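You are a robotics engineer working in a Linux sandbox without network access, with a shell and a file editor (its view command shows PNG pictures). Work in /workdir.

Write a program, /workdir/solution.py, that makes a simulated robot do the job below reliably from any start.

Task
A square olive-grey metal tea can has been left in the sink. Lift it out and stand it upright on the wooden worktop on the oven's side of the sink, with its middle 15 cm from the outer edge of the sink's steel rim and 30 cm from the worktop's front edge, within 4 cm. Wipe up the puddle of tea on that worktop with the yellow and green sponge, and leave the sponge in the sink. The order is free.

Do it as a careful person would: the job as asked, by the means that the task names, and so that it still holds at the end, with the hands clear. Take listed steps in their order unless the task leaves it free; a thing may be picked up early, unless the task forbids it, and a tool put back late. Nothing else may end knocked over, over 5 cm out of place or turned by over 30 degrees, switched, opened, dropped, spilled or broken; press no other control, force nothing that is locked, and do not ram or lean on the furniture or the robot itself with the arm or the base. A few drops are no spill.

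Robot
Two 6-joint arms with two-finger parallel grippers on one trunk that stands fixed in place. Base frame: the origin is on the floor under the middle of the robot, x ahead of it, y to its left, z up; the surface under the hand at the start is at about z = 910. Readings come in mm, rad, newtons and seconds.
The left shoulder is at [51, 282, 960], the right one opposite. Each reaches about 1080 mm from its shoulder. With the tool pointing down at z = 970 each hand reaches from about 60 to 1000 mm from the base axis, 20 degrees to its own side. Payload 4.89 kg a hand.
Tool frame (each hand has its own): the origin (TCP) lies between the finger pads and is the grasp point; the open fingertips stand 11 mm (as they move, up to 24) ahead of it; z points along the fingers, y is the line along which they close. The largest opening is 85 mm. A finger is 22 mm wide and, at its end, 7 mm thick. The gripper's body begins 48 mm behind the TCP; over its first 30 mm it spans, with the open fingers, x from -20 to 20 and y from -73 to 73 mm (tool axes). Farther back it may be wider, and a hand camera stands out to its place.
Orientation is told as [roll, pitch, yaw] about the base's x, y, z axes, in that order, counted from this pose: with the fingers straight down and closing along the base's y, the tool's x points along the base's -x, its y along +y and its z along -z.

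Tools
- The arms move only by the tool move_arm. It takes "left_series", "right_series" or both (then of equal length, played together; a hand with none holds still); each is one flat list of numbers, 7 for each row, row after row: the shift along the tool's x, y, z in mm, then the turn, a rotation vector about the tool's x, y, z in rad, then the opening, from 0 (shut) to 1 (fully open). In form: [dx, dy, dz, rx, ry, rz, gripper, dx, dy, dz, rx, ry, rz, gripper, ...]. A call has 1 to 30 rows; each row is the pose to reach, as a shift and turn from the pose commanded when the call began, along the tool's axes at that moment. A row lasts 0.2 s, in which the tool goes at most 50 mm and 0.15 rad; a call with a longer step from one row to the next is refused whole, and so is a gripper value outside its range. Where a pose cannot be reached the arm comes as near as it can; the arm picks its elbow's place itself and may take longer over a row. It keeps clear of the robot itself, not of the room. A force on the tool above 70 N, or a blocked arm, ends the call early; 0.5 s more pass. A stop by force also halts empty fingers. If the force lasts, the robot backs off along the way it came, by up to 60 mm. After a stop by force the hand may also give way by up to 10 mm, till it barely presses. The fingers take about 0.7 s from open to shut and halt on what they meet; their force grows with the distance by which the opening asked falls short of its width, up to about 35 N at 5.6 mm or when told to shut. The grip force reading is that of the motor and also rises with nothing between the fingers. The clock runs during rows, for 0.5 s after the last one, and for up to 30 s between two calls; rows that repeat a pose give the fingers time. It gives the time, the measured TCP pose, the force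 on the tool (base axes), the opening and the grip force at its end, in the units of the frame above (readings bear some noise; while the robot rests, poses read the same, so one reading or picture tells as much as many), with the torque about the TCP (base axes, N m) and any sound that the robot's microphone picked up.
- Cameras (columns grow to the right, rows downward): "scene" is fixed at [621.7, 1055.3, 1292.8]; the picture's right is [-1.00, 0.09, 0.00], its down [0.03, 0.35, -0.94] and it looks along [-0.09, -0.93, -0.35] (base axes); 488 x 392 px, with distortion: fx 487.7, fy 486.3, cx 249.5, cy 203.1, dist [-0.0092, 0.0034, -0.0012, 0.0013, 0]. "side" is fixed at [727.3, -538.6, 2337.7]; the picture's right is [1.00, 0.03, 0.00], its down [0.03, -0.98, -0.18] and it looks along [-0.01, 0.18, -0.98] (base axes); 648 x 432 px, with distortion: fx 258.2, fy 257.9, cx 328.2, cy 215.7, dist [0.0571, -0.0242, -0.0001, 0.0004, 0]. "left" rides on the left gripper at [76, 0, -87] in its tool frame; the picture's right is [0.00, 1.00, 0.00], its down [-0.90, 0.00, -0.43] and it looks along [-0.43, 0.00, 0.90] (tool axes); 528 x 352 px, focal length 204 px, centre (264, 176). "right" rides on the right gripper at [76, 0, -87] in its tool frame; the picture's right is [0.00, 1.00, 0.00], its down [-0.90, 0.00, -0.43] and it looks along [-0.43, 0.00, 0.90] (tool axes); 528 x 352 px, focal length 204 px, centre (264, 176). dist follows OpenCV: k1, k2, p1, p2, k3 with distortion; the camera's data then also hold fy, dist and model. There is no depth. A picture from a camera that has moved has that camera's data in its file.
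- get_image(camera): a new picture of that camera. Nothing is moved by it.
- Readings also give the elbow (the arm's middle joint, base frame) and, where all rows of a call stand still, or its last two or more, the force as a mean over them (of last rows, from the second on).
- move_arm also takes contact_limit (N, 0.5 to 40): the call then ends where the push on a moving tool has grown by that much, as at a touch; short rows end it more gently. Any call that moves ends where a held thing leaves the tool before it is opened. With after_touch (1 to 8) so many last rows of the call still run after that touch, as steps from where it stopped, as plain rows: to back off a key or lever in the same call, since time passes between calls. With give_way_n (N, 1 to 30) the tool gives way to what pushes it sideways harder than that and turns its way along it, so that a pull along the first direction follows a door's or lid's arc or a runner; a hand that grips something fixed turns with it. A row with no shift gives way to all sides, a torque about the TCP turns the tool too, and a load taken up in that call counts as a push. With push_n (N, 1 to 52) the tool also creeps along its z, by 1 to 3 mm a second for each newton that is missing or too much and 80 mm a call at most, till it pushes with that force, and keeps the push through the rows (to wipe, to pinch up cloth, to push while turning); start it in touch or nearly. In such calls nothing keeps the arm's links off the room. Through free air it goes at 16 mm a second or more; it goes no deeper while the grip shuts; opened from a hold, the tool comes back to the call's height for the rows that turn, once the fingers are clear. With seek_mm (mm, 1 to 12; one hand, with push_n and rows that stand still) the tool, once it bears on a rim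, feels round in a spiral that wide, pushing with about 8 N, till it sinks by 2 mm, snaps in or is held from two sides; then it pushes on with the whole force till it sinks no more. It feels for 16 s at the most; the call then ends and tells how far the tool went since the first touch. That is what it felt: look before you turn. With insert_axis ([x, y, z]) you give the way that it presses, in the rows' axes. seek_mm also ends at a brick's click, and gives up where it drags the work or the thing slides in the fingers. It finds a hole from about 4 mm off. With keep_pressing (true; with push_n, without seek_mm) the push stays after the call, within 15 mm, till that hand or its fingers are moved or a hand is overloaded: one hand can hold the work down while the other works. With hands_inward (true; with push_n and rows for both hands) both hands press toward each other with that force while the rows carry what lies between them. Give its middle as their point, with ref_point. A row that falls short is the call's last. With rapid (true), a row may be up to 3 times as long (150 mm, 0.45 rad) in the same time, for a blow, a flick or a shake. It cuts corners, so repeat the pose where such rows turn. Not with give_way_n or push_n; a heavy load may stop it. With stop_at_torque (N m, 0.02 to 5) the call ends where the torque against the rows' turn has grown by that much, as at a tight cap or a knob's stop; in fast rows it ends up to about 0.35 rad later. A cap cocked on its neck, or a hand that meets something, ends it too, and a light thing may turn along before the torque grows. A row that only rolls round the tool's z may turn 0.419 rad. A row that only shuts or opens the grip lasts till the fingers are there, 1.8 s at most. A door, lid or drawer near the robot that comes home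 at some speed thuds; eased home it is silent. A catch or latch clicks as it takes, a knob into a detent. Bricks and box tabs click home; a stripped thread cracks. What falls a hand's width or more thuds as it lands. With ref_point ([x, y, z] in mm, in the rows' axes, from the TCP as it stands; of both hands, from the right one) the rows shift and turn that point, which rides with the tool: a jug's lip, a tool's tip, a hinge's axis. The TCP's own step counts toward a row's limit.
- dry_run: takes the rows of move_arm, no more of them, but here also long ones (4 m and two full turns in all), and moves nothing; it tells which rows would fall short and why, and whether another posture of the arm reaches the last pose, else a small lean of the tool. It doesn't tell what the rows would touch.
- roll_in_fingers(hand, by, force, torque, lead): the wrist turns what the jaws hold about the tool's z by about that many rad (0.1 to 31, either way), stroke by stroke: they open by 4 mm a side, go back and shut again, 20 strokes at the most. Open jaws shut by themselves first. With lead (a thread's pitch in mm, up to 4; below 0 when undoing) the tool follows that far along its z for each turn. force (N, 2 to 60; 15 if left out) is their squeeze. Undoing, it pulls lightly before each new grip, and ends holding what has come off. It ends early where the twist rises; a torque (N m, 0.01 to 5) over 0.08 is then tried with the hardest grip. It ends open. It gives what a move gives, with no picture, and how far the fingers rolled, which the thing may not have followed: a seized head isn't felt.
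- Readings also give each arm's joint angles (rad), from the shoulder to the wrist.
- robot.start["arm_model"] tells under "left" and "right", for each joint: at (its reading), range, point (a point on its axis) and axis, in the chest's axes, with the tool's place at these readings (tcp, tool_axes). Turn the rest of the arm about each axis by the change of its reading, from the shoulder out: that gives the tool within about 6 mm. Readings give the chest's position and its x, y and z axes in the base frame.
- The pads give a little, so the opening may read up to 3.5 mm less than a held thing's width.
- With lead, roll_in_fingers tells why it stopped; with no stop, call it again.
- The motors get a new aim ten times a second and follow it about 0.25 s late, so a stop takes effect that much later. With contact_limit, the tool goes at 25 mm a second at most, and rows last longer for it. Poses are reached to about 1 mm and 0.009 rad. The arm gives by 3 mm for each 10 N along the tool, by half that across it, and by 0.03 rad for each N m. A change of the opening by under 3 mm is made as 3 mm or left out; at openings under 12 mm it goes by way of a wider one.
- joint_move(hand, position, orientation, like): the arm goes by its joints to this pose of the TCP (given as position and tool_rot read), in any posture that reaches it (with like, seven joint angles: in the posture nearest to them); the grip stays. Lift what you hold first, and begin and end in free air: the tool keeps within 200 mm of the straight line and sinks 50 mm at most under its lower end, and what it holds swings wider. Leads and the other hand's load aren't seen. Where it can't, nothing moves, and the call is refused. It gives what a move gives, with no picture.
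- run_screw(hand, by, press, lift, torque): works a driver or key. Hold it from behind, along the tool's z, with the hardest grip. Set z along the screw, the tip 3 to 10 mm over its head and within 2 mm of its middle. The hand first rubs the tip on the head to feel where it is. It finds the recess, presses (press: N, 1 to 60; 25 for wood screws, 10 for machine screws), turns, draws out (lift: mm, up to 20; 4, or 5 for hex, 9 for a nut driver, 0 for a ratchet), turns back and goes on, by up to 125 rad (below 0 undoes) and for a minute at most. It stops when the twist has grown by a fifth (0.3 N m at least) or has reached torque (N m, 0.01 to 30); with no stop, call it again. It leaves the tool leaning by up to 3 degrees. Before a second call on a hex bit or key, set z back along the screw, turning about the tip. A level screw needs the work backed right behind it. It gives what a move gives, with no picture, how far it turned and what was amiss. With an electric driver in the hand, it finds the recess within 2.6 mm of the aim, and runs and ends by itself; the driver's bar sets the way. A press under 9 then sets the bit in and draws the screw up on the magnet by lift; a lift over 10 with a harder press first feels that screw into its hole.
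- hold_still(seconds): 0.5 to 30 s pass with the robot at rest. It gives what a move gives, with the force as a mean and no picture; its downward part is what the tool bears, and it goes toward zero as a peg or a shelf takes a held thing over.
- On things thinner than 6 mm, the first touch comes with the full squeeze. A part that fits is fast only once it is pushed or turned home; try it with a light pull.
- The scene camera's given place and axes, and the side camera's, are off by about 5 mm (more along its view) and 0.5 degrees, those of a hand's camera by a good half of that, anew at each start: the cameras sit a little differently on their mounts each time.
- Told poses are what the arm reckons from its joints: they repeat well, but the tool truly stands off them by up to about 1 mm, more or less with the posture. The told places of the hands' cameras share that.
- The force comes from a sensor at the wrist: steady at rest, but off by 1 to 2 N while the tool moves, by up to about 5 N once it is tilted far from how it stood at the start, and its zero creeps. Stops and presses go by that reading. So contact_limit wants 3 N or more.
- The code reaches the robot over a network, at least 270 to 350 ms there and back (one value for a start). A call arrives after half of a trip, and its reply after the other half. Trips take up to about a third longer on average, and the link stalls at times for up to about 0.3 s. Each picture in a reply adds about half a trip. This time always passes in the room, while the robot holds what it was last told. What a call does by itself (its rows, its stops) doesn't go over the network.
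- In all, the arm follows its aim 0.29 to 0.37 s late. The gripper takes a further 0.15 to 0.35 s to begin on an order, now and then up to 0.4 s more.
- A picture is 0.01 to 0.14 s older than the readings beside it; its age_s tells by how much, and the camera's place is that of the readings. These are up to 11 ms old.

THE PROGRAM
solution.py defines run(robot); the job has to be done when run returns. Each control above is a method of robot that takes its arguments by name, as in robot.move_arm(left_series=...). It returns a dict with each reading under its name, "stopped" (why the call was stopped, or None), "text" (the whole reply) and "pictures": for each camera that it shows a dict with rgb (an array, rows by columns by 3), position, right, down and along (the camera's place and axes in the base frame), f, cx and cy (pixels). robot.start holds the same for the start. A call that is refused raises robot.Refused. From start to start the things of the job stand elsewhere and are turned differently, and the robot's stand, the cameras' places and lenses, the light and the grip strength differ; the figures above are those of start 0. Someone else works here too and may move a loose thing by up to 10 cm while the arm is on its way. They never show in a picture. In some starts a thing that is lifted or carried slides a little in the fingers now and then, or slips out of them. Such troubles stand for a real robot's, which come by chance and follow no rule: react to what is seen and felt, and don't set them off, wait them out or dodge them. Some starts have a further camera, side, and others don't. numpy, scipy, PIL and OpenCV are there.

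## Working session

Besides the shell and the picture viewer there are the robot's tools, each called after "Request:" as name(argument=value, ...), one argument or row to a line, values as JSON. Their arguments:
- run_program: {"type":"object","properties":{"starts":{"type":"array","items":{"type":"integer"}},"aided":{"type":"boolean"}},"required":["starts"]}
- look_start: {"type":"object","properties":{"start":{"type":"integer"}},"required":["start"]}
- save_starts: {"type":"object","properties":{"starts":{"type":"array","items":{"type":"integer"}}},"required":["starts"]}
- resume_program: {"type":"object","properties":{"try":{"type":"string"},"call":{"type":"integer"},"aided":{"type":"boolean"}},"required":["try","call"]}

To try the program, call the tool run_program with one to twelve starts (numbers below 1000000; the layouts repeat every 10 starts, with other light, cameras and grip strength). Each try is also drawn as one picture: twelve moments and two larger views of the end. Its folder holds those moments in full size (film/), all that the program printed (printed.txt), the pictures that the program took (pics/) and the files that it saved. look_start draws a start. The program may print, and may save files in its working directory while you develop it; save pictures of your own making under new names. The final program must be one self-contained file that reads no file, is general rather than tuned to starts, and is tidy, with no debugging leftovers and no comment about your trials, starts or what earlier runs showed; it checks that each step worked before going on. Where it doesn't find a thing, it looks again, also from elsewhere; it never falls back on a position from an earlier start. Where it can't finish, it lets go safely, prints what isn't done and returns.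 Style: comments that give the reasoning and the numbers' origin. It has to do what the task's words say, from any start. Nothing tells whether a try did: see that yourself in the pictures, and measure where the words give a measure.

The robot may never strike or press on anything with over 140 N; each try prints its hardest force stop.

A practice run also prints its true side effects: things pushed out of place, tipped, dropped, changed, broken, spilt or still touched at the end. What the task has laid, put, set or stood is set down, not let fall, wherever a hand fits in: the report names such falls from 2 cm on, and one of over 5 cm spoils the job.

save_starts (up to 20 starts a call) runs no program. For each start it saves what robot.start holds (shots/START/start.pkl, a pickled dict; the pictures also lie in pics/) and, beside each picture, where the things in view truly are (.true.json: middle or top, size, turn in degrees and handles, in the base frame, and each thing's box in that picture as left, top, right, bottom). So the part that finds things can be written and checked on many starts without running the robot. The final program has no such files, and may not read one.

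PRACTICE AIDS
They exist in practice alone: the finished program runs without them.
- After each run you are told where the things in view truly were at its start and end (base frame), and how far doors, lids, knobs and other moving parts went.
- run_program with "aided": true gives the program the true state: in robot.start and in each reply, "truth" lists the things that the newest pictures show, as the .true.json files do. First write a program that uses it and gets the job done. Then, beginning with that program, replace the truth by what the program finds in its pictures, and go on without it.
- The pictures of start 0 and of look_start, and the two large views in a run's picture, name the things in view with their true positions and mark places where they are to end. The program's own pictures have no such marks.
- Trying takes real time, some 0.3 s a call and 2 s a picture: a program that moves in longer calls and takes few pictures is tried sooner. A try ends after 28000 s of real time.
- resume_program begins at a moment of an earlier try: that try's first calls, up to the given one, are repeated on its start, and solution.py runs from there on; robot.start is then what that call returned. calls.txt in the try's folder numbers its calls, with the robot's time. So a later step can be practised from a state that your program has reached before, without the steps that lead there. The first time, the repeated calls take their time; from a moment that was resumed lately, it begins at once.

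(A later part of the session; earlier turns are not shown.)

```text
  #67 t147.5 left 15r [628.8, -123.0, 983.3] [-0.002, -0.349, 0.255] F [-1.4, -0.2, 1.0] w 77.5 30.0 stopped in row 14 (left hand): the force on the tool changed by as much as was asked; the commanded pose now lies on the row's line, as far along as t 
  #68 t149.1 left 1r [628.8, -122.9, 983.4] [-0.002, -0.349, 0.255] F [-1.8, -0.2, 0.8] w 85.2 0.1  
  #69 t151.2 left 6r [606.7, -127.8, 1044.4] [-0.002, -0.351, 0.255] F [-1.4, -0.8, 0.0] w 85.2 0.0  
  #70 get_image {'camera': 'left'}
CAN [629.0, -122.0, 957.0] -75.0 0
  #71 t156.9 left 21r [301.1, 480.5, 1200.4] [-0.003, -0.004, -0.005] F [-0.4, -0.3, 0.2] w 85.2 0.1  
  #72 t160.7 right 10r [614.7, -423.4, 1219.8] [0.0, -0.004, -0.014] F [0.0, 0.0, -0.3] w 85.2 0.0  
  #73 get_image {'camera': 'right'}
  #74 t164.4 right 11r [649.3, -77.3, 1220.7] [-0.003, 0.0, -1.016] F [0.5, 0.1, 0.1] w 85.2 0.0  
  #75 get_image {'camera': 'right'}
  #76 t169.3 right 16r [299.2, -480.8, 1199.7] [0.006, 0.0, -0.002] F [0.3, 0.3, -0.1] w 85.2 0.0  
  #77 t173.2 left 14r [593.0, 197.7, 1042.5] [0.004, 0.003, -0.012] F [-0.8, -0.3, 0.0] w 85.2 0.2  
  #78 get_image {'camera': 'left'}
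  #79 t175.8 left 5r [567.4, 338.2, 1042.7] [0.002, 0.003, -0.012] F [-0.3, -0.1, 0.5] w 85.2 0.0  
  #80 t177.4 left 3r [594.9, 397.9, 1043.4] [0.003, 0.005, -0.014] F [-0.5, -0.3, 0.8] w 85.2 0.1  
  #81 get_image {'camera': 'left'}
  #82 t181.1 left 11r [300.0, 479.4, 1199.3] [0.0, -0.003, 0.002] F [-0.1, -0.2, 0.2] w 85.2 0.0  
cpu 10.320606155

start 8: the program ran to its end; ended at 171 s after 81 calls; force stops 0; side effects: none; picture: runs/006_start8/film.png
truly, at the start (base frame, mm): olive tea tin middle [616.0, -238.0, 787.0], turned 11.0 degrees; right kitchen unit worktop top [738.0, -1197.0, 910.0], turned -90.0 degrees; sponge middle [731.0, -1050.0, 926.0]; sink bowl inside top [743.0, -300.0, 740.0], turned -90.0 degrees; bar of soap middle [610.0, 110.0, 925.0], turned 100.0 degrees; kettle switch middle [673.0, 293.0, 948.0], turned to 0.0 degrees (shut 0.0, open 14.0); oven mode dial middle [415.0, -795.0, 806.0], turned to 0.0 degrees (shut 0.0, open 270.0)
truly, at the end (base frame, mm): olive tea tin middle [693.0, -706.0, 957.0], turned 48.0 degrees; right kitchen unit worktop top [738.0, -1197.0, 910.0], turned -90.0 degrees; sponge middle [776.0, -422.0, 756.0]; sink bowl inside top [743.0, -300.0, 740.0], turned -90.0 degrees; mug middle [570.0, 470.0, 957.0], turned 90.0 degrees
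truly, parts that move: kettle switch turns from 0 (shut) to 14 (open) degrees: 0 at the start, 0 to 0 on the way, 0 at the end; oven mode dial turns from 0 (shut) to 270 (open) degrees: 0 at the start, 0 to 0 on the way, 0 at the end; tap spout turns from 0 (shut) to 60 (open) degrees: 0 at the start, 0 to 0 on the way, 0 at the end; tap lever turns from 0 (shut) to 40 (open) degrees: -0 at the start, -0 to -0 on the way, -0 at the end; oven temperature dial turns from 0 (shut) to 260 (open) degrees: 0 at the start, 0 to 0 on the way, 0 at the end; oven door turns from 0 (shut) to 88 (open) degrees: -0 at the start, -0 to -0 on the way, -0 at the end; left kitchen unit sink cupboard door turns from 0 (shut) to 94 (open) degrees: 0 at the start, 0 to 0 on the way, 0 at the end
  
  #54 t121.4 right 9r [648.1, -232.2, 869.1] [0.0, 0.527, 0.188] F [0.9, 1.0, 0.8] w 85.3 0.0  
  #55 get_image {'camera': 'right'}
CAN [616.0, -238.0, 787.0] 11.0 0
  #56 t123.4 right 2r [642.8, -233.1, 860.0] [0.0, 0.527, 0.195] F [1.7, 1.8, 1.5] w 85.3 0.0  
  #57 get_image {'camera': 'right'}
CAN [616.0, -238.0, 787.0] 11.0 0
  #58 t127.3 right 12r [615.8, -237.9, 812.2] [0.0, 0.527, 0.195] F [0.9, 1.5, 1.4] w 85.3 0.2  
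  #59 t129.7 right 1r [617.3, -237.7, 814.4] [0.002, 0.52, 0.197] F [-0.2, 0.8, 7.2] w 77.9 27.1  
  #60 t131.7 right 5r [615.4, -238.3, 851.4] [-0.002, 0.527, 0.187] F [0.7, 0.3, -0.9] w 77.7 26.1  
  #61 get_image {'camera': 'right'}
  #62 t133.6 right 2r [615.5, -238.3, 851.3] [-0.002, 0.527, 0.187] F [0.7, 0.3, -1.2] w 77.7 26.0  
  #63 t137.0 right 11r [646.6, -339.5, 1057.4] [-0.005, 0.526, 0.784] F [0.0, 2.1, -1.0] w 77.7 26.1  
  #64 t139.4 right 7r [647.1, -479.9, 1057.0] [-0.002, 0.523, 0.786] F [-0.1, 2.5, -0.1] w 77.7 25.5  
  #65 t142.9 right 12r [728.7, -720.3, 1023.3] [0.0, 0.525, 0.785] F [-0.1, 2.3, 1.2] w 75.2 15.6  
  #66 get_image {'camera': 'right'}
  #67 t144.4 right 15r [729.4, -720.5, 1031.4] [0.007, 0.522, 0.789] F [0.9, 0.5, 5.4] w 27.3 2.5 stopped in row 1 (right hand): the force on the tool changed by as much as was asked; the commanded pose now lies on the row's line, as far along as t 
  #68 t147.0 right 1r [729.4, -720.2, 1031.6] [0.001, 0.524, 0.787] F [-0.2, 1.5, 1.3] w 85.3 0.1  
  #69 t149.2 right 6r [751.9, -697.3, 1085.0] [0.001, 0.524, 0.787] F [-0.1, 1.9, 0.8] w 85.3 0.0  
  #70 get_image {'camera': 'right'}
CAN [693.0, -706.0, 957.0] 48.0 0
  #71 t152.5 right 7r [726.6, -837.5, 1085.8] [0.002, 0.131, 0.269] F [0.4, 0.7, 0.5] w 85.3 0.0  
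  #72 t155.0 right 7r [655.7, -982.6, 1190.7] [0.0, -0.266, -0.258] F [-0.9, -0.3, -0.5] w 85.3 0.0  
  #73 get_image {'camera': 'right'}
  #74 t158.6 right 10r [770.9, -692.0, 1159.3] [-0.003, 0.0, -0.998] F [-0.5, -0.7, 0.6] w 85.3 0.0  
  #75 get_image {'camera': 'right'}
  #76 t162.1 right 10r [697.3, -400.1, 1042.4] [0.0, -0.002, 0.005] F [-0.9, -0.6, 0.1] w 85.3 0.1  
  #77 get_image {'camera': 'right'}
  #78 t164.8 right 5r [672.8, -260.8, 1042.0] [0.0, -0.002, 0.003] F [-0.2, -0.5, 0.1] w 85.3 0.0  
  #79 t166.5 right 3r [697.5, -200.5, 1042.4] [-0.004, 0.0, 0.003] F [-0.1, -0.3, -0.7] w 85.3 0.0  
  #80 get_image {'camera': 'right'}
  #81 t171.2 right 16r [299.8, -479.6, 1198.8] [-0.002, -0.002, 0.003] F [-0.3, 0.8, 0.2] w 85.3 0.1  
cpu 11.483856086

start 9: the program ran to its end; ended at 202 s after 84 calls; force stops 0; side effects: none; picture: runs/006_start9/film.png
truly, at the start (base frame, mm): olive tea tin middle [862.0, 268.0, 787.0], turned -40.0 degrees; right kitchen unit worktop top [738.0, -597.0, 910.0], turned -90.0 degrees; sponge middle [589.0, -426.0, 926.0]; sink bowl inside top [743.0, 300.0, 740.0], turned -90.0 degrees; oven mode dial middle [415.0, -195.0, 806.0], turned to 0.0 degrees (shut 0.0, open 270.0); oven temperature dial middle [415.0, -535.0, 806.0], turned to 0.0 degrees (shut 0.0, open 260.0)
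truly, at the end (base frame, mm): olive tea tin middle [731.0, -120.0, 957.0], turned -44.0 degrees; right kitchen unit worktop top [738.0, -597.0, 910.0], turned -90.0 degrees; sponge middle [683.0, 181.0, 756.0]; sink bowl inside top [743.0, 300.0, 740.0], turned -90.0 degrees; oven temperature dial middle [415.0, -535.0, 806.0], turned to 0.0 degrees (shut 0.0, open 260.0)
truly, parts that move: oven mode dial turns from 0 (shut) to 270 (open) degrees: 0 at the start, 0 to 0 on the way, 0 at the end; oven temperature dial turns from 0 (shut) to 260 (open) degrees: 0 at the start, 0 to 0 on the way, 0 at the end; tap spout turns from 0 (shut) to 60 (open) degrees: 0 at the start, 0 to 0 on the way, 0 at the end; tap lever turns from 0 (shut) to 40 (open) degrees: -0 at the start, -0 to -0 on the way, -0 at the end; oven door turns from 0 (shut) to 88 (open) degrees: -0 at the start, -0 to -0 on the way, -0 at the end; right kitchen unit sink cupboard door turns from 0 (shut) to 94 (open) degrees: 0 at the start, 0 to 0 on the way, 0 at the end
5.1 0.1  
  #57 get_image {'camera': 'left'}
CAN [862.0, 268.0, 787.0] -40.0 0
  #58 t140.3 left 2r [841.2, 285.9, 860.0] [0.002, -0.524, -0.695] F [-0.7, -0.6, 0.7] w 85.1 0.2  
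  #59 get_image {'camera': 'left'}
CAN [862.0, 268.0, 787.0] -40.0 0
  #60 t144.4 left 12r [861.5, 267.8, 812.2] [0.001, -0.523, -0.704] F [-1.3, -0.5, 0.3] w 85.1 0.2  
  #61 t147.0 left 1r [862.0, 267.9, 814.4] [0.0, -0.519, -0.702] F [-2.2, 0.4, 4.2] w 77.9 41.5  
  #62 t149.0 left 5r [861.9, 267.9, 852.1] [-0.005, -0.525, -0.7] F [-0.9, -0.4, -1.4] w 77.5 40.1  
  #63 get_image {'camera': 'left'}
  #64 t151.0 left 2r [861.9, 267.9, 851.9] [-0.005, -0.525, -0.7] F [-0.8, -0.5, -1.6] w 77.5 40.1  
  #65 t153.5 left 7r [770.9, 214.7, 937.1] [-0.004, -0.525, -0.7] F [-0.8, -0.3, -1.2] w 77.5 39.7  
  #66 t156.3 left 9r [725.3, 74.5, 1056.6] [0.0, -0.525, -0.733] F [-0.8, -0.1, -1.6] w 77.5 39.8  
  #67 t160.2 left 10r [729.4, -119.3, 1023.4] [0.002, -0.529, -0.775] F [-1.3, -0.4, -1.6] w 77.5 39.6  
  #68 get_image {'camera': 'left'}
  #69 t164.3 left 15r [730.0, -119.2, 985.3] [0.0, -0.527, -0.775] F [-0.6, -0.4, 1.0] w 77.5 39.8 stopped in row 13 (left hand): the force on the tool changed by as much as was asked; the commanded pose now lies on the row's line, as far along as t 
  #70 t165.9 left 1r [729.9, -119.2, 985.3] [0.0, -0.527, -0.775] F [-1.0, -0.3, 0.2] w 85.1 0.1  
  #71 t169.1 left 6r [706.4, -97.0, 1040.7] [0.0, -0.527, -0.775] F [-1.1, -0.5, -0.1] w 85.1 0.0  
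  #72 get_image {'camera': 'left'}
CAN [731.0, -120.0, 957.0] -44.0 0
  #73 t175.1 left 22r [299.6, 478.9, 1201.4] [0.0, 0.002, -0.002] F [-0.4, 0.0, 0.0] w 85.1 0.1  
  #74 t179.0 right 14r [733.9, -420.5, 1219.8] [0.0, -0.002, 0.009] F [-0.5, -0.5, -0.1] w 84.7 0.1  
  #75 get_image {'camera': 'right'}
  #76 t183.2 right 12r [737.6, -38.8, 1139.3] [0.002, -0.262, -0.988] F [-0.1, 0.0, -0.1] w 84.7 0.2  
  #77 get_image {'camera': 'right'}
  #78 t188.6 right 19r [300.5, -479.3, 1201.0] [0.002, -0.002, 0.0] F [-0.2, -0.6, 0.2] w 84.7 0.0  
  #79 t192.8 left 16r [695.9, 200.7, 1043.5] [0.003, 0.004, 0.007] F [-0.4, -0.5, -0.1] w 85.1 0.2  
  #80 get_image {'camera': 'left'}
  #81 t195.3 left 4r [669.6, 301.3, 1043.2] [0.0, 0.0, 0.009] F [0.2, -0.2, 0.4] w 85.1 0.1  
  #82 t197.2 left 4r [694.2, 400.6, 1043.4] [0.0, 0.002, 0.009] F [-0.4, -0.2, 0.1] w 85.1 0.2  
  #83 get_image {'camera': 'left'}
  #84 t201.4 left 13r [299.4, 478.3, 1200.4] [0.002, -0.004, 0.009] F [0.1, -0.6, -0.1] w 85.1 0.1  
cpu 13.73293124

start 10: the program ran to its end; ended at 188 s after 83 calls; force stops 0; side effects: none; picture: runs/006_start10/film.png
truly, at the start (base frame, mm): olive tea tin middle [578.0, 302.0, 787.0], turned 177.0 degrees; right kitchen unit worktop top [638.0, -547.0, 910.0], turned -90.0 degrees; sponge middle [624.0, -180.0, 926.0]; sink bowl inside top [643.0, 350.0, 740.0], turned -90.0 degrees; tap spout middle [800.0, 350.0, 1182.0], turned to 0.0 degrees (shut 0.0, open 60.0); tap lever middle [878.0, 290.0, 982.0], turned to -0.0 degrees (shut 0.0, open 40.0); plug middle [872.0, 540.0, 926.0], turned -90.0 degrees
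truly, at the end (base frame, mm): olive tea tin middle [629.0, -68.0, 957.0], turned -180.0 degrees; right kitchen unit worktop top [638.0, -547.0, 910.0], turned -90.0 degrees; sponge middle [735.0, 470.0, 756.0]; sink bowl inside top [643.0, 350.0, 740.0], turned -90.0 degrees; oven temperature dial middle [315.0, -485.0, 806.0], turned to 0.0 degrees (shut 0.0, open 260.0); tea towel middle [500.0, -682.0, 913.0], its own corners [[667.0, -796.0, 911.0], [665.0, -791.0, 913.0], [658.0, -792.0, 914.0], [654.0, -792.0, 916.0]], 26% lying open; bar of soap middle [510.0, 760.0, 925.0], turned 100.0 degrees
truly, parts that move: tap spout turns from 0 (shut) to 60 (open) degrees: 0 at the start, 0 to 0 on the way, 0 at the end; tap lever turns from 0 (shut) to 40 (open) degrees: -0 at the start, -0 to -0 on the way, -0 at the end; oven mode dial turns from 0 (shut) to 270 (open) degrees: 0 at the start, 0 to 0 on the way, 0 at the end; oven temperature dial turns from 0 (shut) to 260 (open) degrees: 0 at the start, 0 to 0 on the way, 0 at the end; oven door turns from 0 (shut) to 88 (open) degrees: -0 at the start, -0 to -0 on the way, -0 at the end
0.5, 0.0] w 85.2 0.2  
  #56 t133.6 right 12r [414.0, -148.6, 1098.0] [-0.003, 0.002, -0.002] F [0.1, -0.1, 0.5] w 85.2 0.1  
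  #57 t137.8 right 16r [577.9, 301.1, 875.9] [0.001, 0.002, 1.518] F [0.2, 0.1, 0.9] w 85.2 0.0  
  #58 get_image {'camera': 'right'}
CAN [562.0, 236.0, 787.0] 177.0 0
  #59 t140.2 right 5r [561.8, 235.3, 866.6] [0.001, 0.0, 1.516] F [0.0, 0.8, 0.7] w 85.2 0.0  
  #60 get_image {'camera': 'right'}
CAN [562.0, 236.0, 787.0] 177.0 0
  #61 t143.9 right 12r [562.6, 235.6, 811.6] [0.001, 0.002, 1.516] F [0.1, 0.5, 0.7] w 85.2 0.0  
  #62 t146.1 right 1r [562.6, 235.6, 812.1] [0.003, 0.002, 1.516] F [0.4, 0.4, 1.0] w 77.6 44.3  
  #63 t148.1 right 5r [562.2, 235.5, 852.1] [0.003, 0.002, 1.516] F [0.2, 0.6, -1.5] w 77.6 44.7  
  #64 get_image {'camera': 'right'}
  #65 t149.9 right 2r [562.1, 235.5, 851.9] [0.003, 0.002, 1.516] F [0.1, 0.4, -1.7] w 77.6 44.2  
  #66 t153.0 right 10r [601.3, 175.5, 1031.9] [-0.004, -0.002, 1.571] F [0.3, 0.6, -1.5] w 77.6 44.2  
  #67 t156.4 right 12r [629.0, -69.5, 1022.8] [-0.005, -0.002, 1.571] F [0.0, 0.9, -1.0] w 77.6 44.1  
  #68 get_image {'camera': 'right'}
  #69 t160.2 right 14r [628.9, -69.2, 982.2] [-0.002, 0.002, 1.574] F [0.1, 0.4, 0.7] w 77.6 45.0 stopped in row 13 (right hand): the force on the tool changed by as much as was asked; the commanded pose now lies on the row's line, as far along as  
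  #70 t161.7 right 1r [628.9, -69.2, 982.2] [-0.002, 0.002, 1.574] F [-0.1, 0.5, 0.8] w 85.2 0.0  
  #71 t163.9 right 6r [629.0, -69.0, 1047.7] [-0.002, 0.002, 1.574] F [0.1, 0.4, 0.3] w 85.2 0.1  
  #72 get_image {'camera': 'right'}
CAN [629.0, -68.0, 957.0] -180.0 0
  #73 t168.3 right 15r [630.2, -370.0, 1220.3] [0.003, 0.002, 0.002] F [0.2, 0.9, 0.4] w 85.2 0.1  
  #74 get_image {'camera': 'right'}
  #75 t171.9 right 11r [659.0, -22.6, 1219.4] [0.0, -0.004, -0.995] F [0.0, 0.7, 0.2] w 85.2 0.1  
  #76 get_image {'camera': 'right'}
  #77 t176.9 right 18r [300.6, -480.8, 1200.3] [0.0, 0.002, 0.004] F [0.3, 0.6, 0.4] w 85.2 0.2  
  #78 t180.4 left 13r [597.1, 248.5, 1042.4] [0.005, 0.0, -0.005] F [0.4, 0.4, -0.5] w 85.2 0.2  
  #79 get_image {'camera': 'left'}
  #80 t182.8 left 4r [572.7, 349.7, 1043.3] [0.0, -0.003, 0.003] F [-0.2, -1.0, -0.4] w 85.2 0.0  
  #81 t184.5 left 4r [597.8, 449.6, 1042.6] [0.0, -0.001, 0.003] F [0.5, -0.7, 0.4] w 85.2 0.1  
  #82 get_image {'camera': 'left'}
  #83 t188.1 left 11r [300.1, 479.4, 1199.5] [0.001, -0.005, 0.003] F [0.5, -0.1, -0.2] w 85.2 0.0  
cpu 14.32382487

start 11: the program ran to its end; ended at 184 s after 82 calls; force stops 0; side effects: none; picture: runs/006_start11/film.png
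truly, at the start (base frame, mm): olive tea tin middle [636.0, 400.0, 787.0], turned 111.0 degrees; right kitchen unit worktop top [688.0, -547.0, 910.0], turned -90.0 degrees; sponge middle [660.0, -503.0, 926.0]; sink bowl inside top [693.0, 350.0, 740.0], turned -90.0 degrees; oven mode dial middle [365.0, -145.0, 806.0], turned to 0.0 degrees (shut 0.0, open 270.0); oven temperature dial middle [365.0, -485.0, 806.0], turned to 0.0 degrees (shut 0.0, open 260.0); tap spout middle [850.0, 350.0, 1182.0], turned to 0.0 degrees (shut 0.0, open 60.0)
truly, at the end (base frame, mm): olive tea tin middle [680.0, -68.0, 957.0], turned 105.0 degrees; right kitchen unit worktop top [688.0, -547.0, 910.0], turned -90.0 degrees; sponge middle [658.0, 231.0, 756.0]; sink bowl inside top [693.0, 350.0, 740.0], turned -90.0 degrees; oven temperature dial middle [365.0, -485.0, 806.0], turned to 0.0 degrees (shut 0.0, open 260.0); tea towel middle [550.0, -682.0, 913.0], its own corners [[717.0, -796.0, 911.0], [715.0, -791.0, 913.0], [708.0, -792.0, 914.0], [704.0, -792.0, 916.0]], 26% lying open
truly, parts that move: oven mode dial turns from 0 (shut) to 270 (open) degrees: 0 at the start, 0 to 0 on the way, 0 at the end; oven temperature dial turns from 0 (shut) to 260 (open) degrees: 0 at the start, 0 to 0 on the way, 0 at the end; tap spout turns from 0 (shut) to 60 (open) degrees: 0 at the start, 0 to 0 on the way, 0 at the end; tap lever turns from 0 (shut) to 40 (open) degrees: -0 at the start, -0 to -0 on the way, -0 at the end; oven door turns from 0 (shut) to 88 (open) degrees: -0 at the start, -0 to -0 on the way, -0 at the end
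 [636.0, 400.0, 787.0] 111.0 0
  #55 t128.6 left 9r [635.9, 399.4, 877.1] [-0.007, 0.0, 0.366] F [-0.3, -0.7, 0.3] w 85.2 0.1  
  #56 get_image {'camera': 'left'}
CAN [636.0, 400.0, 787.0] 111.0 0
  #57 t130.4 left 2r [635.9, 399.5, 867.2] [0.001, -0.003, 0.365] F [-0.2, -0.2, 0.5] w 85.2 0.0  
  #58 get_image {'camera': 'left'}
CAN [636.0, 400.0, 787.0] 111.0 0
  #59 t134.2 left 12r [635.5, 399.7, 812.5] [0.001, -0.003, 0.365] F [-0.4, -0.2, 0.2] w 85.2 0.0  
  #60 t136.4 left 1r [635.5, 399.6, 812.7] [0.001, -0.003, 0.365] F [-0.5, -0.2, 0.1] w 77.5 29.2  
  #61 t138.3 left 5r [635.6, 399.6, 852.1] [-0.002, 0.007, 0.365] F [0.2, -0.4, -1.6] w 77.5 29.4  
  #62 get_image {'camera': 'left'}
  #63 t140.2 left 2r [635.6, 399.6, 851.9] [-0.002, 0.007, 0.365] F [0.1, -0.1, -1.3] w 77.5 29.0  
  #64 t144.4 left 16r [657.4, 105.2, 1057.3] [0.0, 0.003, 0.267] F [-0.4, -0.2, -1.9] w 77.5 29.6  
  #65 t147.2 left 9r [678.6, -68.7, 1023.1] [-0.002, 0.003, 0.269] F [0.2, -0.2, -0.8] w 77.5 29.7  
  #66 get_image {'camera': 'left'}
  #67 t151.2 left 15r [679.1, -68.9, 982.8] [0.0, 0.003, 0.269] F [-0.5, 0.1, -1.6] w 77.5 29.7 stopped in row 14 (left hand): the force on the tool changed by as much as was asked; the commanded pose now lies on the row's line, as far along as t 
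  #68 t152.8 left 1r [679.1, -68.9, 983.1] [-0.002, 0.003, 0.269] F [-0.3, -0.1, 0.1] w 85.2 0.0  
  #69 t154.9 left 6r [679.1, -68.8, 1048.1] [-0.002, 0.003, 0.269] F [-0.2, -0.4, -0.3] w 85.2 0.1  
  #70 get_image {'camera': 'left'}
CAN [680.0, -68.0, 957.0] 105.0 0
  #71 t160.5 left 21r [302.2, 481.8, 1201.1] [0.002, 0.001, 0.0] F [-0.2, -0.2, -0.1] w 85.2 0.0  
  #72 t163.8 right 12r [673.2, -368.1, 1218.8] [0.002, 0.005, 0.005] F [-0.3, -0.3, 0.9] w 85.2 0.1  
  #73 get_image {'camera': 'right'}
  #74 t167.5 right 11r [713.1, -39.6, 1159.5] [0.0, 0.002, -0.997] F [-0.4, 0.1, 0.3] w 85.2 0.0  
  #75 get_image {'camera': 'right'}
  #76 t172.6 right 18r [300.4, -480.5, 1199.9] [0.002, 0.002, 0.002] F [0.2, -0.1, -0.1] w 85.2 0.1  
  #77 t176.3 left 14r [640.6, 251.1, 1043.9] [0.005, 0.005, 0.0] F [-0.2, -0.2, 0.1] w 85.2 0.0  
  #78 get_image {'camera': 'left'}
  #79 t178.8 left 5r [616.8, 391.1, 1043.7] [-0.002, 0.0, 0.0] F [-0.3, -0.4, 0.0] w 85.2 0.1  
  #80 t180.3 left 3r [640.9, 451.3, 1043.5] [-0.002, 0.003, 0.0] F [-0.7, -0.5, -0.2] w 85.2 0.1  
  #81 get_image {'camera': 'left'}
  #82 t184.3 left 12r [301.0, 480.0, 1199.7] [0.0, 0.0, 0.0] F [0.1, -0.4, 0.1] w 85.2 0.0  
cpu 10.703661567

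start 16: the program ran to its end; ended at 189 s after 84 calls; force stops 0; side effects: none; picture: runs/006_start16/film.png
truly, at the start (base frame, mm): olive tea tin middle [844.0, 227.0, 787.0], turned 47.0 degrees; right kitchen unit worktop top [738.0, -547.0, 910.0], turned -90.0 degrees; sponge middle [816.0, -351.0, 926.0]; sink bowl inside top [743.0, 350.0, 740.0], turned -90.0 degrees; oven mode dial middle [415.0, -145.0, 806.0], turned to 0.0 degrees (shut 0.0, open 270.0); tap spout middle [900.0, 350.0, 1182.0], turned to 0.0 degrees (shut 0.0, open 60.0)
truly, at the end (base frame, mm): olive tea tin middle [731.0, -70.0, 957.0], turned 45.0 degrees; right kitchen unit worktop top [738.0, -547.0, 910.0], turned -90.0 degrees; sponge middle [681.0, 230.0, 756.0]; sink bowl inside top [743.0, 350.0, 740.0], turned -90.0 degrees; oven temperature dial middle [415.0, -485.0, 806.0], turned to 0.0 degrees (shut 0.0, open 260.0)
truly, parts that move: oven mode dial turns from 0 (shut) to 270 (open) degrees: 0 at the start, 0 to 0 on the way, 0 at the end; tap spout turns from 0 (shut) to 60 (open) degrees: 0 at the start, 0 to 0 on the way, 0 at the end; tap lever turns from 0 (shut) to 40 (open) degrees: -0 at the start, -0 to -0 on the way, -0 at the end; oven temperature dial turns from 0 (shut) to 260 (open) degrees: 0 at the start, 0 to 0 on the way, 0 at the end; oven door turns from 0 (shut) to 88 (open) degrees: -0 at the start, -0 to -0 on the way, -0 at the end
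171, -0.752] F [0.3, -0.1, 1.1] w 85.2 0.0  
  #57 get_image {'camera': 'left'}
CAN [844.0, 227.0, 787.0] 47.0 0
  #58 t131.8 left 2r [837.1, 233.6, 866.5] [0.0, -0.173, -0.752] F [0.2, -0.2, 0.9] w 85.2 0.1  
  #59 get_image {'camera': 'left'}
CAN [844.0, 227.0, 787.0] 47.0 0
  #60 t135.7 left 12r [843.8, 227.0, 812.2] [0.0, -0.173, -0.752] F [0.5, -0.3, 0.8] w 85.2 0.0  
  #61 t137.9 left 1r [843.9, 227.2, 812.5] [0.0, -0.173, -0.752] F [0.5, -0.1, 0.5] w 77.6 37.4  
  #62 t139.9 left 5r [843.5, 227.1, 852.3] [0.0, -0.173, -0.752] F [0.2, 0.2, -1.3] w 77.6 37.7  
  #63 get_image {'camera': 'left'}
  #64 t141.8 left 2r [843.6, 227.1, 852.2] [0.0, -0.173, -0.752] F [0.5, 0.2, -1.0] w 77.6 36.9  
  #65 t144.9 left 8r [786.4, 218.9, 997.6] [0.002, -0.175, -0.768] F [0.4, -0.4, -1.0] w 77.6 37.9  
  #66 t147.5 left 8r [787.5, 79.1, 1058.0] [-0.002, -0.18, -0.768] F [0.0, -0.2, -1.0] w 77.6 37.1  
  #67 t150.0 left 8r [730.4, -69.8, 1023.3] [0.0, -0.178, -0.783] F [1.0, -0.1, -0.8] w 77.6 37.6  
  #68 get_image {'camera': 'left'}
  #69 t154.2 left 15r [730.5, -69.6, 982.5] [0.0, -0.176, -0.783] F [0.2, -0.5, 0.7] w 77.6 37.9 stopped in row 14 (left hand): the force on the tool changed by as much as was asked; the commanded pose now lies on the row's line, as far along as t 
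  #70 t155.5 left 1r [730.5, -69.6, 982.5] [0.0, -0.176, -0.786] F [0.5, -0.7, 0.7] w 85.2 0.1  
  #71 t157.7 left 6r [722.5, -61.8, 1047.2] [0.0, -0.178, -0.786] F [0.3, -0.1, 0.7] w 85.2 0.2  
  #72 get_image {'camera': 'left'}
CAN [731.0, -70.0, 957.0] 45.0 0
  #73 t163.5 left 21r [301.6, 480.5, 1202.4] [-0.002, 0.004, 0.0] F [0.2, -0.4, 0.2] w 85.2 0.0  
  #74 t167.3 right 14r [722.7, -367.0, 1220.0] [0.002, 0.003, 0.005] F [0.4, -0.5, -0.7] w 85.2 0.0  
  #75 get_image {'camera': 'right'}
  #76 t171.2 right 12r [681.7, 19.9, 1192.6] [0.002, -0.264, -0.738] F [-0.1, 0.0, 0.7] w 85.2 0.2  
  #77 get_image {'camera': 'right'}
  #78 t176.5 right 19r [300.6, -479.8, 1200.9] [0.0, 0.0, 0.002] F [0.4, -0.5, 0.6] w 85.2 0.0  
  #79 t180.5 left 15r [694.3, 250.5, 1043.3] [0.0, 0.005, 0.0] F [0.1, -0.1, 0.2] w 85.2 0.0  
  #80 get_image {'camera': 'left'}
  #81 t183.0 left 4r [668.9, 351.3, 1044.0] [0.002, 0.0, -0.009] F [-0.3, -0.4, 0.5] w 85.2 0.0  
  #82 t184.8 left 4r [694.1, 450.6, 1043.6] [0.004, 0.002, -0.002] F [0.0, -0.7, 0.5] w 85.2 0.1  
  #83 get_image {'camera': 'left'}
  #84 t189.0 left 13r [300.1, 480.1, 1200.1] [0.004, 0.0, -0.002] F [0.0, 0.1, 0.3] w 85.2 0.1  
cpu 11.496599301

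start 19: the program ran to its end; ended at 201 s after 84 calls; force stops 0; side effects: none; picture: runs/006_start19/film.png
truly, at the start (base frame, mm): olive tea tin middle [862.0, 268.0, 787.0], turned -40.0 degrees; right kitchen unit worktop top [738.0, -597.0, 910.0], turned -90.0 degrees; sponge middle [589.0, -426.0, 926.0]; sink bowl inside top [743.0, 300.0, 740.0], turned -90.0 degrees; oven mode dial middle [415.0, -195.0, 806.0], turned to 0.0 degrees (shut 0.0, open 270.0)
truly, at the end (base frame, mm): olive tea tin middle [731.0, -123.0, 957.0], turned -45.0 degrees; right kitchen unit worktop top [738.0, -597.0, 910.0], turned -90.0 degrees; sponge middle [684.0, 177.0, 756.0]; sink bowl inside top [743.0, 300.0, 740.0], turned -90.0 degrees; oven temperature dial middle [415.0, -535.0, 806.0], turned to 0.0 degrees (shut 0.0, open 260.0)
truly, parts that move: oven mode dial turns from 0 (shut) to 270 (open) degrees: 0 at the start, 0 to 0 on the way, 0 at the end; oven temperature dial turns from 0 (shut) to 260 (open) degrees: 0 at the start, 0 to 0 on the way, 0 at the end; tap spout turns from 0 (shut) to 60 (open) degrees: 0 at the start, 0 to 0 on the way, 0 at the end; tap lever turns from 0 (shut) to 40 (open) degrees: -0 at the start, -0 to -0 on the way, -0 at the end; oven door turns from 0 (shut) to 88 (open) degrees: -0 at the start, -0 to -0 on the way, -0 at the end; right kitchen unit sink cupboard door turns from 0 (shut) to 94 (open) degrees: 0 at the start, 0 to 0 on the way, 0 at the end
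ge {'camera': 'left'}
CAN [835.0, 319.0, 787.0] -38.0 0
  #58 t140.4 left 4r [813.6, 335.7, 860.0] [0.002, -0.525, -0.668] F [-0.7, -0.8, -0.2] w 85.1 0.0  
  #59 get_image {'camera': 'left'}
CAN [835.0, 319.0, 787.0] -38.0 0
  #60 t144.4 left 12r [834.9, 318.4, 812.8] [0.002, -0.525, -0.668] F [-0.9, -0.3, -0.2] w 85.1 0.2  
  #61 t146.9 left 1r [835.6, 319.4, 814.3] [0.002, -0.524, -0.661] F [-1.5, -0.5, 3.6] w 77.9 38.4  
  #62 t149.0 left 5r [835.6, 318.7, 851.8] [-0.003, -0.529, -0.66] F [-0.9, -0.3, -2.3] w 77.5 37.1  
  #63 get_image {'camera': 'left'}
  #64 t151.0 left 2r [835.7, 318.7, 851.7] [-0.003, -0.529, -0.66] F [-0.9, -0.3, -2.3] w 77.5 37.2  
  #65 t154.7 left 12r [712.6, 158.5, 996.9] [-0.004, -0.52, -0.715] F [-0.4, -0.1, -1.9] w 77.5 37.4  
  #66 t157.2 left 7r [713.1, 38.6, 1057.1] [0.003, -0.527, -0.719] F [-0.7, 0.1, -2.0] w 77.5 36.9  
  #67 t159.9 left 8r [729.9, -122.6, 1023.3] [0.002, -0.529, -0.782] F [-1.0, 0.2, -1.7] w 77.5 37.0  
  #68 get_image {'camera': 'left'}
  #69 t163.9 left 15r [730.6, -122.1, 985.1] [0.002, -0.527, -0.782] F [-0.8, -0.5, 0.2] w 77.5 37.1 stopped in row 13 (left hand): the force on the tool changed by as much as was asked; the commanded pose now lies on the row's line, as far along as t 
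  #70 t165.6 left 1r [730.6, -122.1, 985.1] [0.002, -0.527, -0.782] F [-0.9, -0.6, 0.2] w 85.1 0.0  
  #71 t167.8 left 6r [707.5, -99.5, 1041.3] [0.0, -0.527, -0.782] F [-0.7, -0.4, -0.7] w 85.1 0.0  
  #72 get_image {'camera': 'left'}
CAN [731.0, -123.0, 957.0] -45.0 0
  #73 t173.8 left 22r [298.6, 478.3, 1200.3] [-0.003, 0.002, 0.0] F [-0.1, -0.1, -0.2] w 85.1 0.1  
  #74 t177.7 right 14r [731.7, -421.0, 1220.1] [-0.004, -0.002, 0.01] F [-0.7, 0.2, 0.1] w 85.1 0.0  
  #75 get_image {'camera': 'right'}
  #76 t181.7 right 12r [735.8, -39.7, 1139.9] [-0.007, -0.265, -0.991] F [0.0, 0.7, -0.3] w 85.1 0.0  
  #77 get_image {'camera': 'right'}
  #78 t187.1 right 19r [300.4, -479.3, 1199.6] [0.003, -0.002, -0.002] F [-0.3, 0.3, 0.2] w 85.1 0.0  
  #79 t191.4 left 16r [696.5, 197.7, 1043.2] [-0.001, 0.003, 0.009] F [-1.0, 0.0, -0.1] w 85.1 0.0  
  #80 get_image {'camera': 'left'}
  #81 t194.0 left 4r [670.1, 297.9, 1043.0] [-0.003, 0.002, 0.01] F [-0.3, -0.2, -0.1] w 85.1 0.0  
  #82 t195.9 left 4r [693.9, 398.3, 1043.2] [-0.003, 0.002, 0.01] F [-0.3, -0.1, 0.2] w 85.1 0.0  
  #83 get_image {'camera': 'left'}
  #84 t200.3 left 14r [299.4, 479.0, 1200.0] [0.004, -0.005, 0.0] F [0.0, -0.2, -0.1] w 85.1 0.1  
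cpu 12.662624391
```

```bash
cd /workdir/dev; ls; cat build.sh; cat p0.py p1.py
```

```text
base.py
build.sh
c.png
crop.py
fake.py
m0.png
m1.png
m2.png
m3.png
m4.png
mont.py
o1.py
o2.py
o3.py
o4.py
o5.py
o6.py
p0.py
p1.py
p2.py
p3.py
p4.py
p5.py
sheet.py
sol.py
summ.py
t_ik.py
t_mount.py
t_mount2.py
t_sink.py
util.py
wrap.py
#!/bin/sh
cd /workdir/dev; cat $(ls p[0-9].py) > sol.py
if [ "$1" = dev ]; then cat sol.py wrap.py > ../solution.py; elif [ "$1" = final ]; then cp sol.py ../solution.py; fi
"""Wipe up the tea, leave the sponge in the sink, and stand the tea can on the worktop.

The sponge goes first, because it may lie where the can is to stand and the can would be in the
way of the wiping. Everything is placed relative to the sink, which is found in the pictures.
Every step starts from a fresh look, is checked afterwards and is repeated if it didn't work.

Lengths are mm and angles rad. A pose is [x, y, z, roll, pitch, yaw] as the robot tells it, except
that yaw runs on past half a turn, so that it also says which way round the wrist is wound.
"""
import heapq
import itertools

import cv2
import numpy as np
from scipy import ndimage
from scipy.spatial.distance import cdist
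from scipy.spatial.transform import Rotation

# The kitchen, measured in pictures. x and y count from the middle of the sink's bowl, x toward
# the wall and y to the left; the oven is on the right.
WORKTOP_Z = 910.0
RIM_Z = 912.0
FLOOR_Z = 740.0                     # of the bowl
MOUTH = np.array([185.0, 230.0])    # half sizes of the bowl at the rim ...
BOTTOM = np.array([173.0, 218.0])   # ... and at its floor
BOWL_CORNER = 50.0                  # radius
RIM_FRONT = -223.0
RIM_SIDE = 270.0
WALL_X = 295.0
CLEAR_X = -370.0                    # ahead of the worktop and the handles under it
SPOUT_X, TAP_X, SPOUT_Z, BOW_Z = 45.0, 235.0, 1117.0, 1171.0   # the tap is a bow on two uprights

# The things: half sizes.
CAN = np.array([39.0, 39.0, 47.5])
SPONGE = np.array([45.0, 30.0, 16.0])

# The task: from the rim's outer edge and from the worktop's front edge.
GOAL_FROM_RIM = 150.0
GOAL_FROM_FRONT = 300.0

OPEN = 85.0                         # the largest opening
TOOL_DOWN = np.diag([-1.0, 1.0, -1.0])
HANDS = ("right", "left")


class Trouble(Exception):
    """A step went wrong in a way that a fresh look and another attempt may mend."""


def axes_of(poses):
    """The tool's axes (columns, base frame) for one pose or an array of them."""
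    return Rotation.from_euler("xyz", np.asarray(poses)[..., 3:]).as_matrix() @ TOOL_DOWN


def turn_z(angles):
    """Rotation matrices about the vertical."""
    return Rotation.from_rotvec(np.multiply.outer(angles, [0.0, 0.0, 1.0])).as_matrix()


def wrapped(angle, period=2 * np.pi):
    return (angle + period / 2) % period - period / 2


def grid(*values):
    """All combinations of the given values, one to a row."""
    return np.stack(np.meshgrid(*values, indexing="ij"), -1).reshape(-1, len(values)).astype(float)


def shifted(pose, shift):
    return np.asarray(pose) + np.r_[shift, 0.0, 0.0, 0.0]


def climb(score, start, steps, rounds):
    """Maximise score(rows of parameters) on ever finer grids round the start."""
    best, steps = np.array(start, float), np.array(steps, float)
    offsets = grid(*[np.arange(-2, 3)] * len(best))
    for _ in range(rounds):
        trials = best + offsets * steps
        scores = score(trials)
        best, steps = trials[np.argmax(scores)], steps / 2
    return best, scores.max()


# ---------------------------------------------------------------- the room and the arms as shapes

class Kitchen:
    """Where the fixed furniture is, given the bowl's middle and the worktop's direction."""

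    def __init__(self, x, y, yaw):
        self.origin, self.yaw, self.turn = np.array([x, y, 0.0]), yaw, turn_z(yaw)

    def to_base(self, points):
        return np.asarray(points, float) @ self.turn.T + self.origin

    def to_local(self, points):
        return (np.asarray(points, float) - self.origin) @ self.turn

    @staticmethod
    def inside_bowl(local):
        """Level distance from the bowl's wall (or, higher up, its mouth); negative outside."""
        height = np.clip((local[..., 2:] - FLOOR_Z) / (RIM_Z - FLOOR_Z), 0, 1)
        beyond = np.abs(local[..., :2]) - (BOTTOM + height * (MOUTH - BOTTOM) - BOWL_CORNER)
        return (BOWL_CORNER - np.linalg.norm(np.maximum(beyond, 0), axis=-1)
                - np.minimum(beyond.max(-1), 0))

    def distance(self, points):
        """Distance from the counter with its bowl, the wall, the window sill and the tap."""
        local = self.to_local(points)
        x, y, z = np.moveaxis(local, -1, 0)
        inside = self.inside_bowl(local)
        beside = np.maximum.reduce([inside, CLEAR_X - x, 0 * x])
        counter = np.where(z < RIM_Z, np.minimum(np.maximum(inside, CLEAR_X - x), z - FLOOR_Z),
                           np.hypot(beside, z - RIM_Z))
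        sill = np.hypot(np.maximum(WALL_X - 110 - x, 0), np.maximum(1290 - z, 0))
        middle, radius = (SPOUT_X + TAP_X) / 2, (TAP_X - SPOUT_X) / 2
        bow = np.where(z > BOW_Z, np.abs(np.hypot(x - middle, z - BOW_Z) - radius),
                       np.minimum(np.hypot(x - SPOUT_X, np.maximum(SPOUT_Z + 13 - z, 0)),
                                  np.abs(x - TAP_X)))
        tap = np.hypot(bow, y) - 13                 # the tube's radius
        # The tap's foot and its lever, which stands up to 75 mm to the right, as one block.
        lever = np.linalg.norm([x - TAP_X, y - np.clip(y, -55, 0), np.maximum(z - 1045, 0)], axis=0) - 27
        return np.minimum.reduce([counter, WALL_X - x, sill, tap, lever])


def fingertip(width):
    """How far the fingertips stand ahead of the TCP: 11 mm when open, 24 when shut."""
    return 24 - 13 * (width / OPEN) ** 2


def hand_balls(width):
    """The gripper and the wrist's last link as balls: rows of x, y, z (tool axes) and radius."""
    half, tip = width / 2, fingertip(width)
    finger = [(x, half + 4, tip - back, 6) for x in (-6, 6) for back in (5, 16, 27)]
    finger += [(0, half + 11, tip - 42, 15), (0, half / 2 + 33, -55, 20), (0, 50, -72, 23), (0, 22, -68, 22)]
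    body = [(0, 0, z, 42) for z in (-115, -145, -175, -205, -235, -260)]
    camera = [(80, 0, -98, 22), (55, 0, -110, 14), (-42, 0, -100, 25)]
    return np.array(finger + [(x, -y, z, r) for x, y, z, r in finger] + body + camera, float)


def box_balls(centre, turn, half):
    """A box as balls about 26 mm apart (base frame)."""
    lines = [np.linspace(13 - h, h - 13, max(1, round(h / 13))) for h in half]
    centres = grid(*lines) @ turn.T + centre
    return np.c_[centres, np.full(len(centres), 16.0)]


class ArmShape:
    """Closed-form posture of one arm (elbow up, as it starts) and the balls that it fills."""

    # Link lengths as robot.start["arm_model"] gives them.
    UPPER, FORE, WRIST, TOOL, OFFSET = 425.0, 392.0, 100.0, 242.0, 134.0
    ROLL_RANGE = 3.0                # the last joint ends at 3.054

    def __init__(self, start, hand):
        self.base = np.add(start["chest position"], start["arm_model"][hand]["point"][0])
        self.side = -1.0 if hand == "left" else 1.0     # the wrist is offset toward the other arm

    def heading(self, point):
        """Direction of the arm's plane when the wrist is over this point."""
        x, y = np.moveaxis(np.asarray(point)[..., :2] - self.base[:2], -1, 0)
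        return np.arctan2(y, x) - self.side * np.arcsin(self.OFFSET / np.maximum(np.hypot(x, y), self.OFFSET))

    def solve(self, poses, axes):
        """For rows of poses: mm to spare before the arm's limits, and balls along its links."""
        along = axes[:, :, 2]
        wrist = poses[:, :3] - self.TOOL * along
        heading = self.heading(wrist)
        out = np.c_[np.cos(heading), np.sin(heading), 0 * heading]
        across = np.c_[-out[:, 1], out[:, 0], 0 * heading]
        link = np.cross(along, across)
        link /= np.linalg.norm(link, axis=1, keepdims=True)
        knuckle = wrist - self.WRIST * link
        ahead, up = ((knuckle - self.base) * out).sum(1), knuckle[:, 2] - self.base[2]
        span = np.hypot(ahead, up)
        rise = np.arctan2(up, ahead) + np.arccos(np.clip(
            (span ** 2 + self.UPPER ** 2 - self.FORE ** 2) / (2 * span * self.UPPER), -1, 1))
        elbow = self.base + self.UPPER * (np.cos(rise)[:, None] * out + np.outer(np.sin(rise), [0, 0, 1]))
        offset = self.side * self.OFFSET * across
        roll = np.arctan2((axes[:, :, 1] * -link).sum(1), (axes[:, :, 0] * -link).sum(1))
        wound = poses[:, 5] - heading
        roll = wound + wrapped(roll - wound)
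        # 7 mm short of full stretch the elbow still has 15 degrees. The limits are known better than
        # the room is, so a mm of reach counts double, and a rad of the last joint as 200 mm.
        spare = np.minimum.reduce([2 * (self.UPPER + self.FORE - 7 - span), ahead - 40,
                                   200 * (self.ROLL_RANGE - np.abs(roll))])
        chains = [(wrist, knuckle, 3, 42), (knuckle + offset * 0.15, knuckle - offset * 1.1, 5, 45),
                  (knuckle - offset, elbow, 9, 45), (elbow + offset, self.base + offset, 7, 60)]
        centres = np.concatenate([np.linspace(a, b, n, axis=1) for a, b, n, _ in chains], 1)
        return spare, centres, np.concatenate([[r] * n for _, _, n, r in chains])
```

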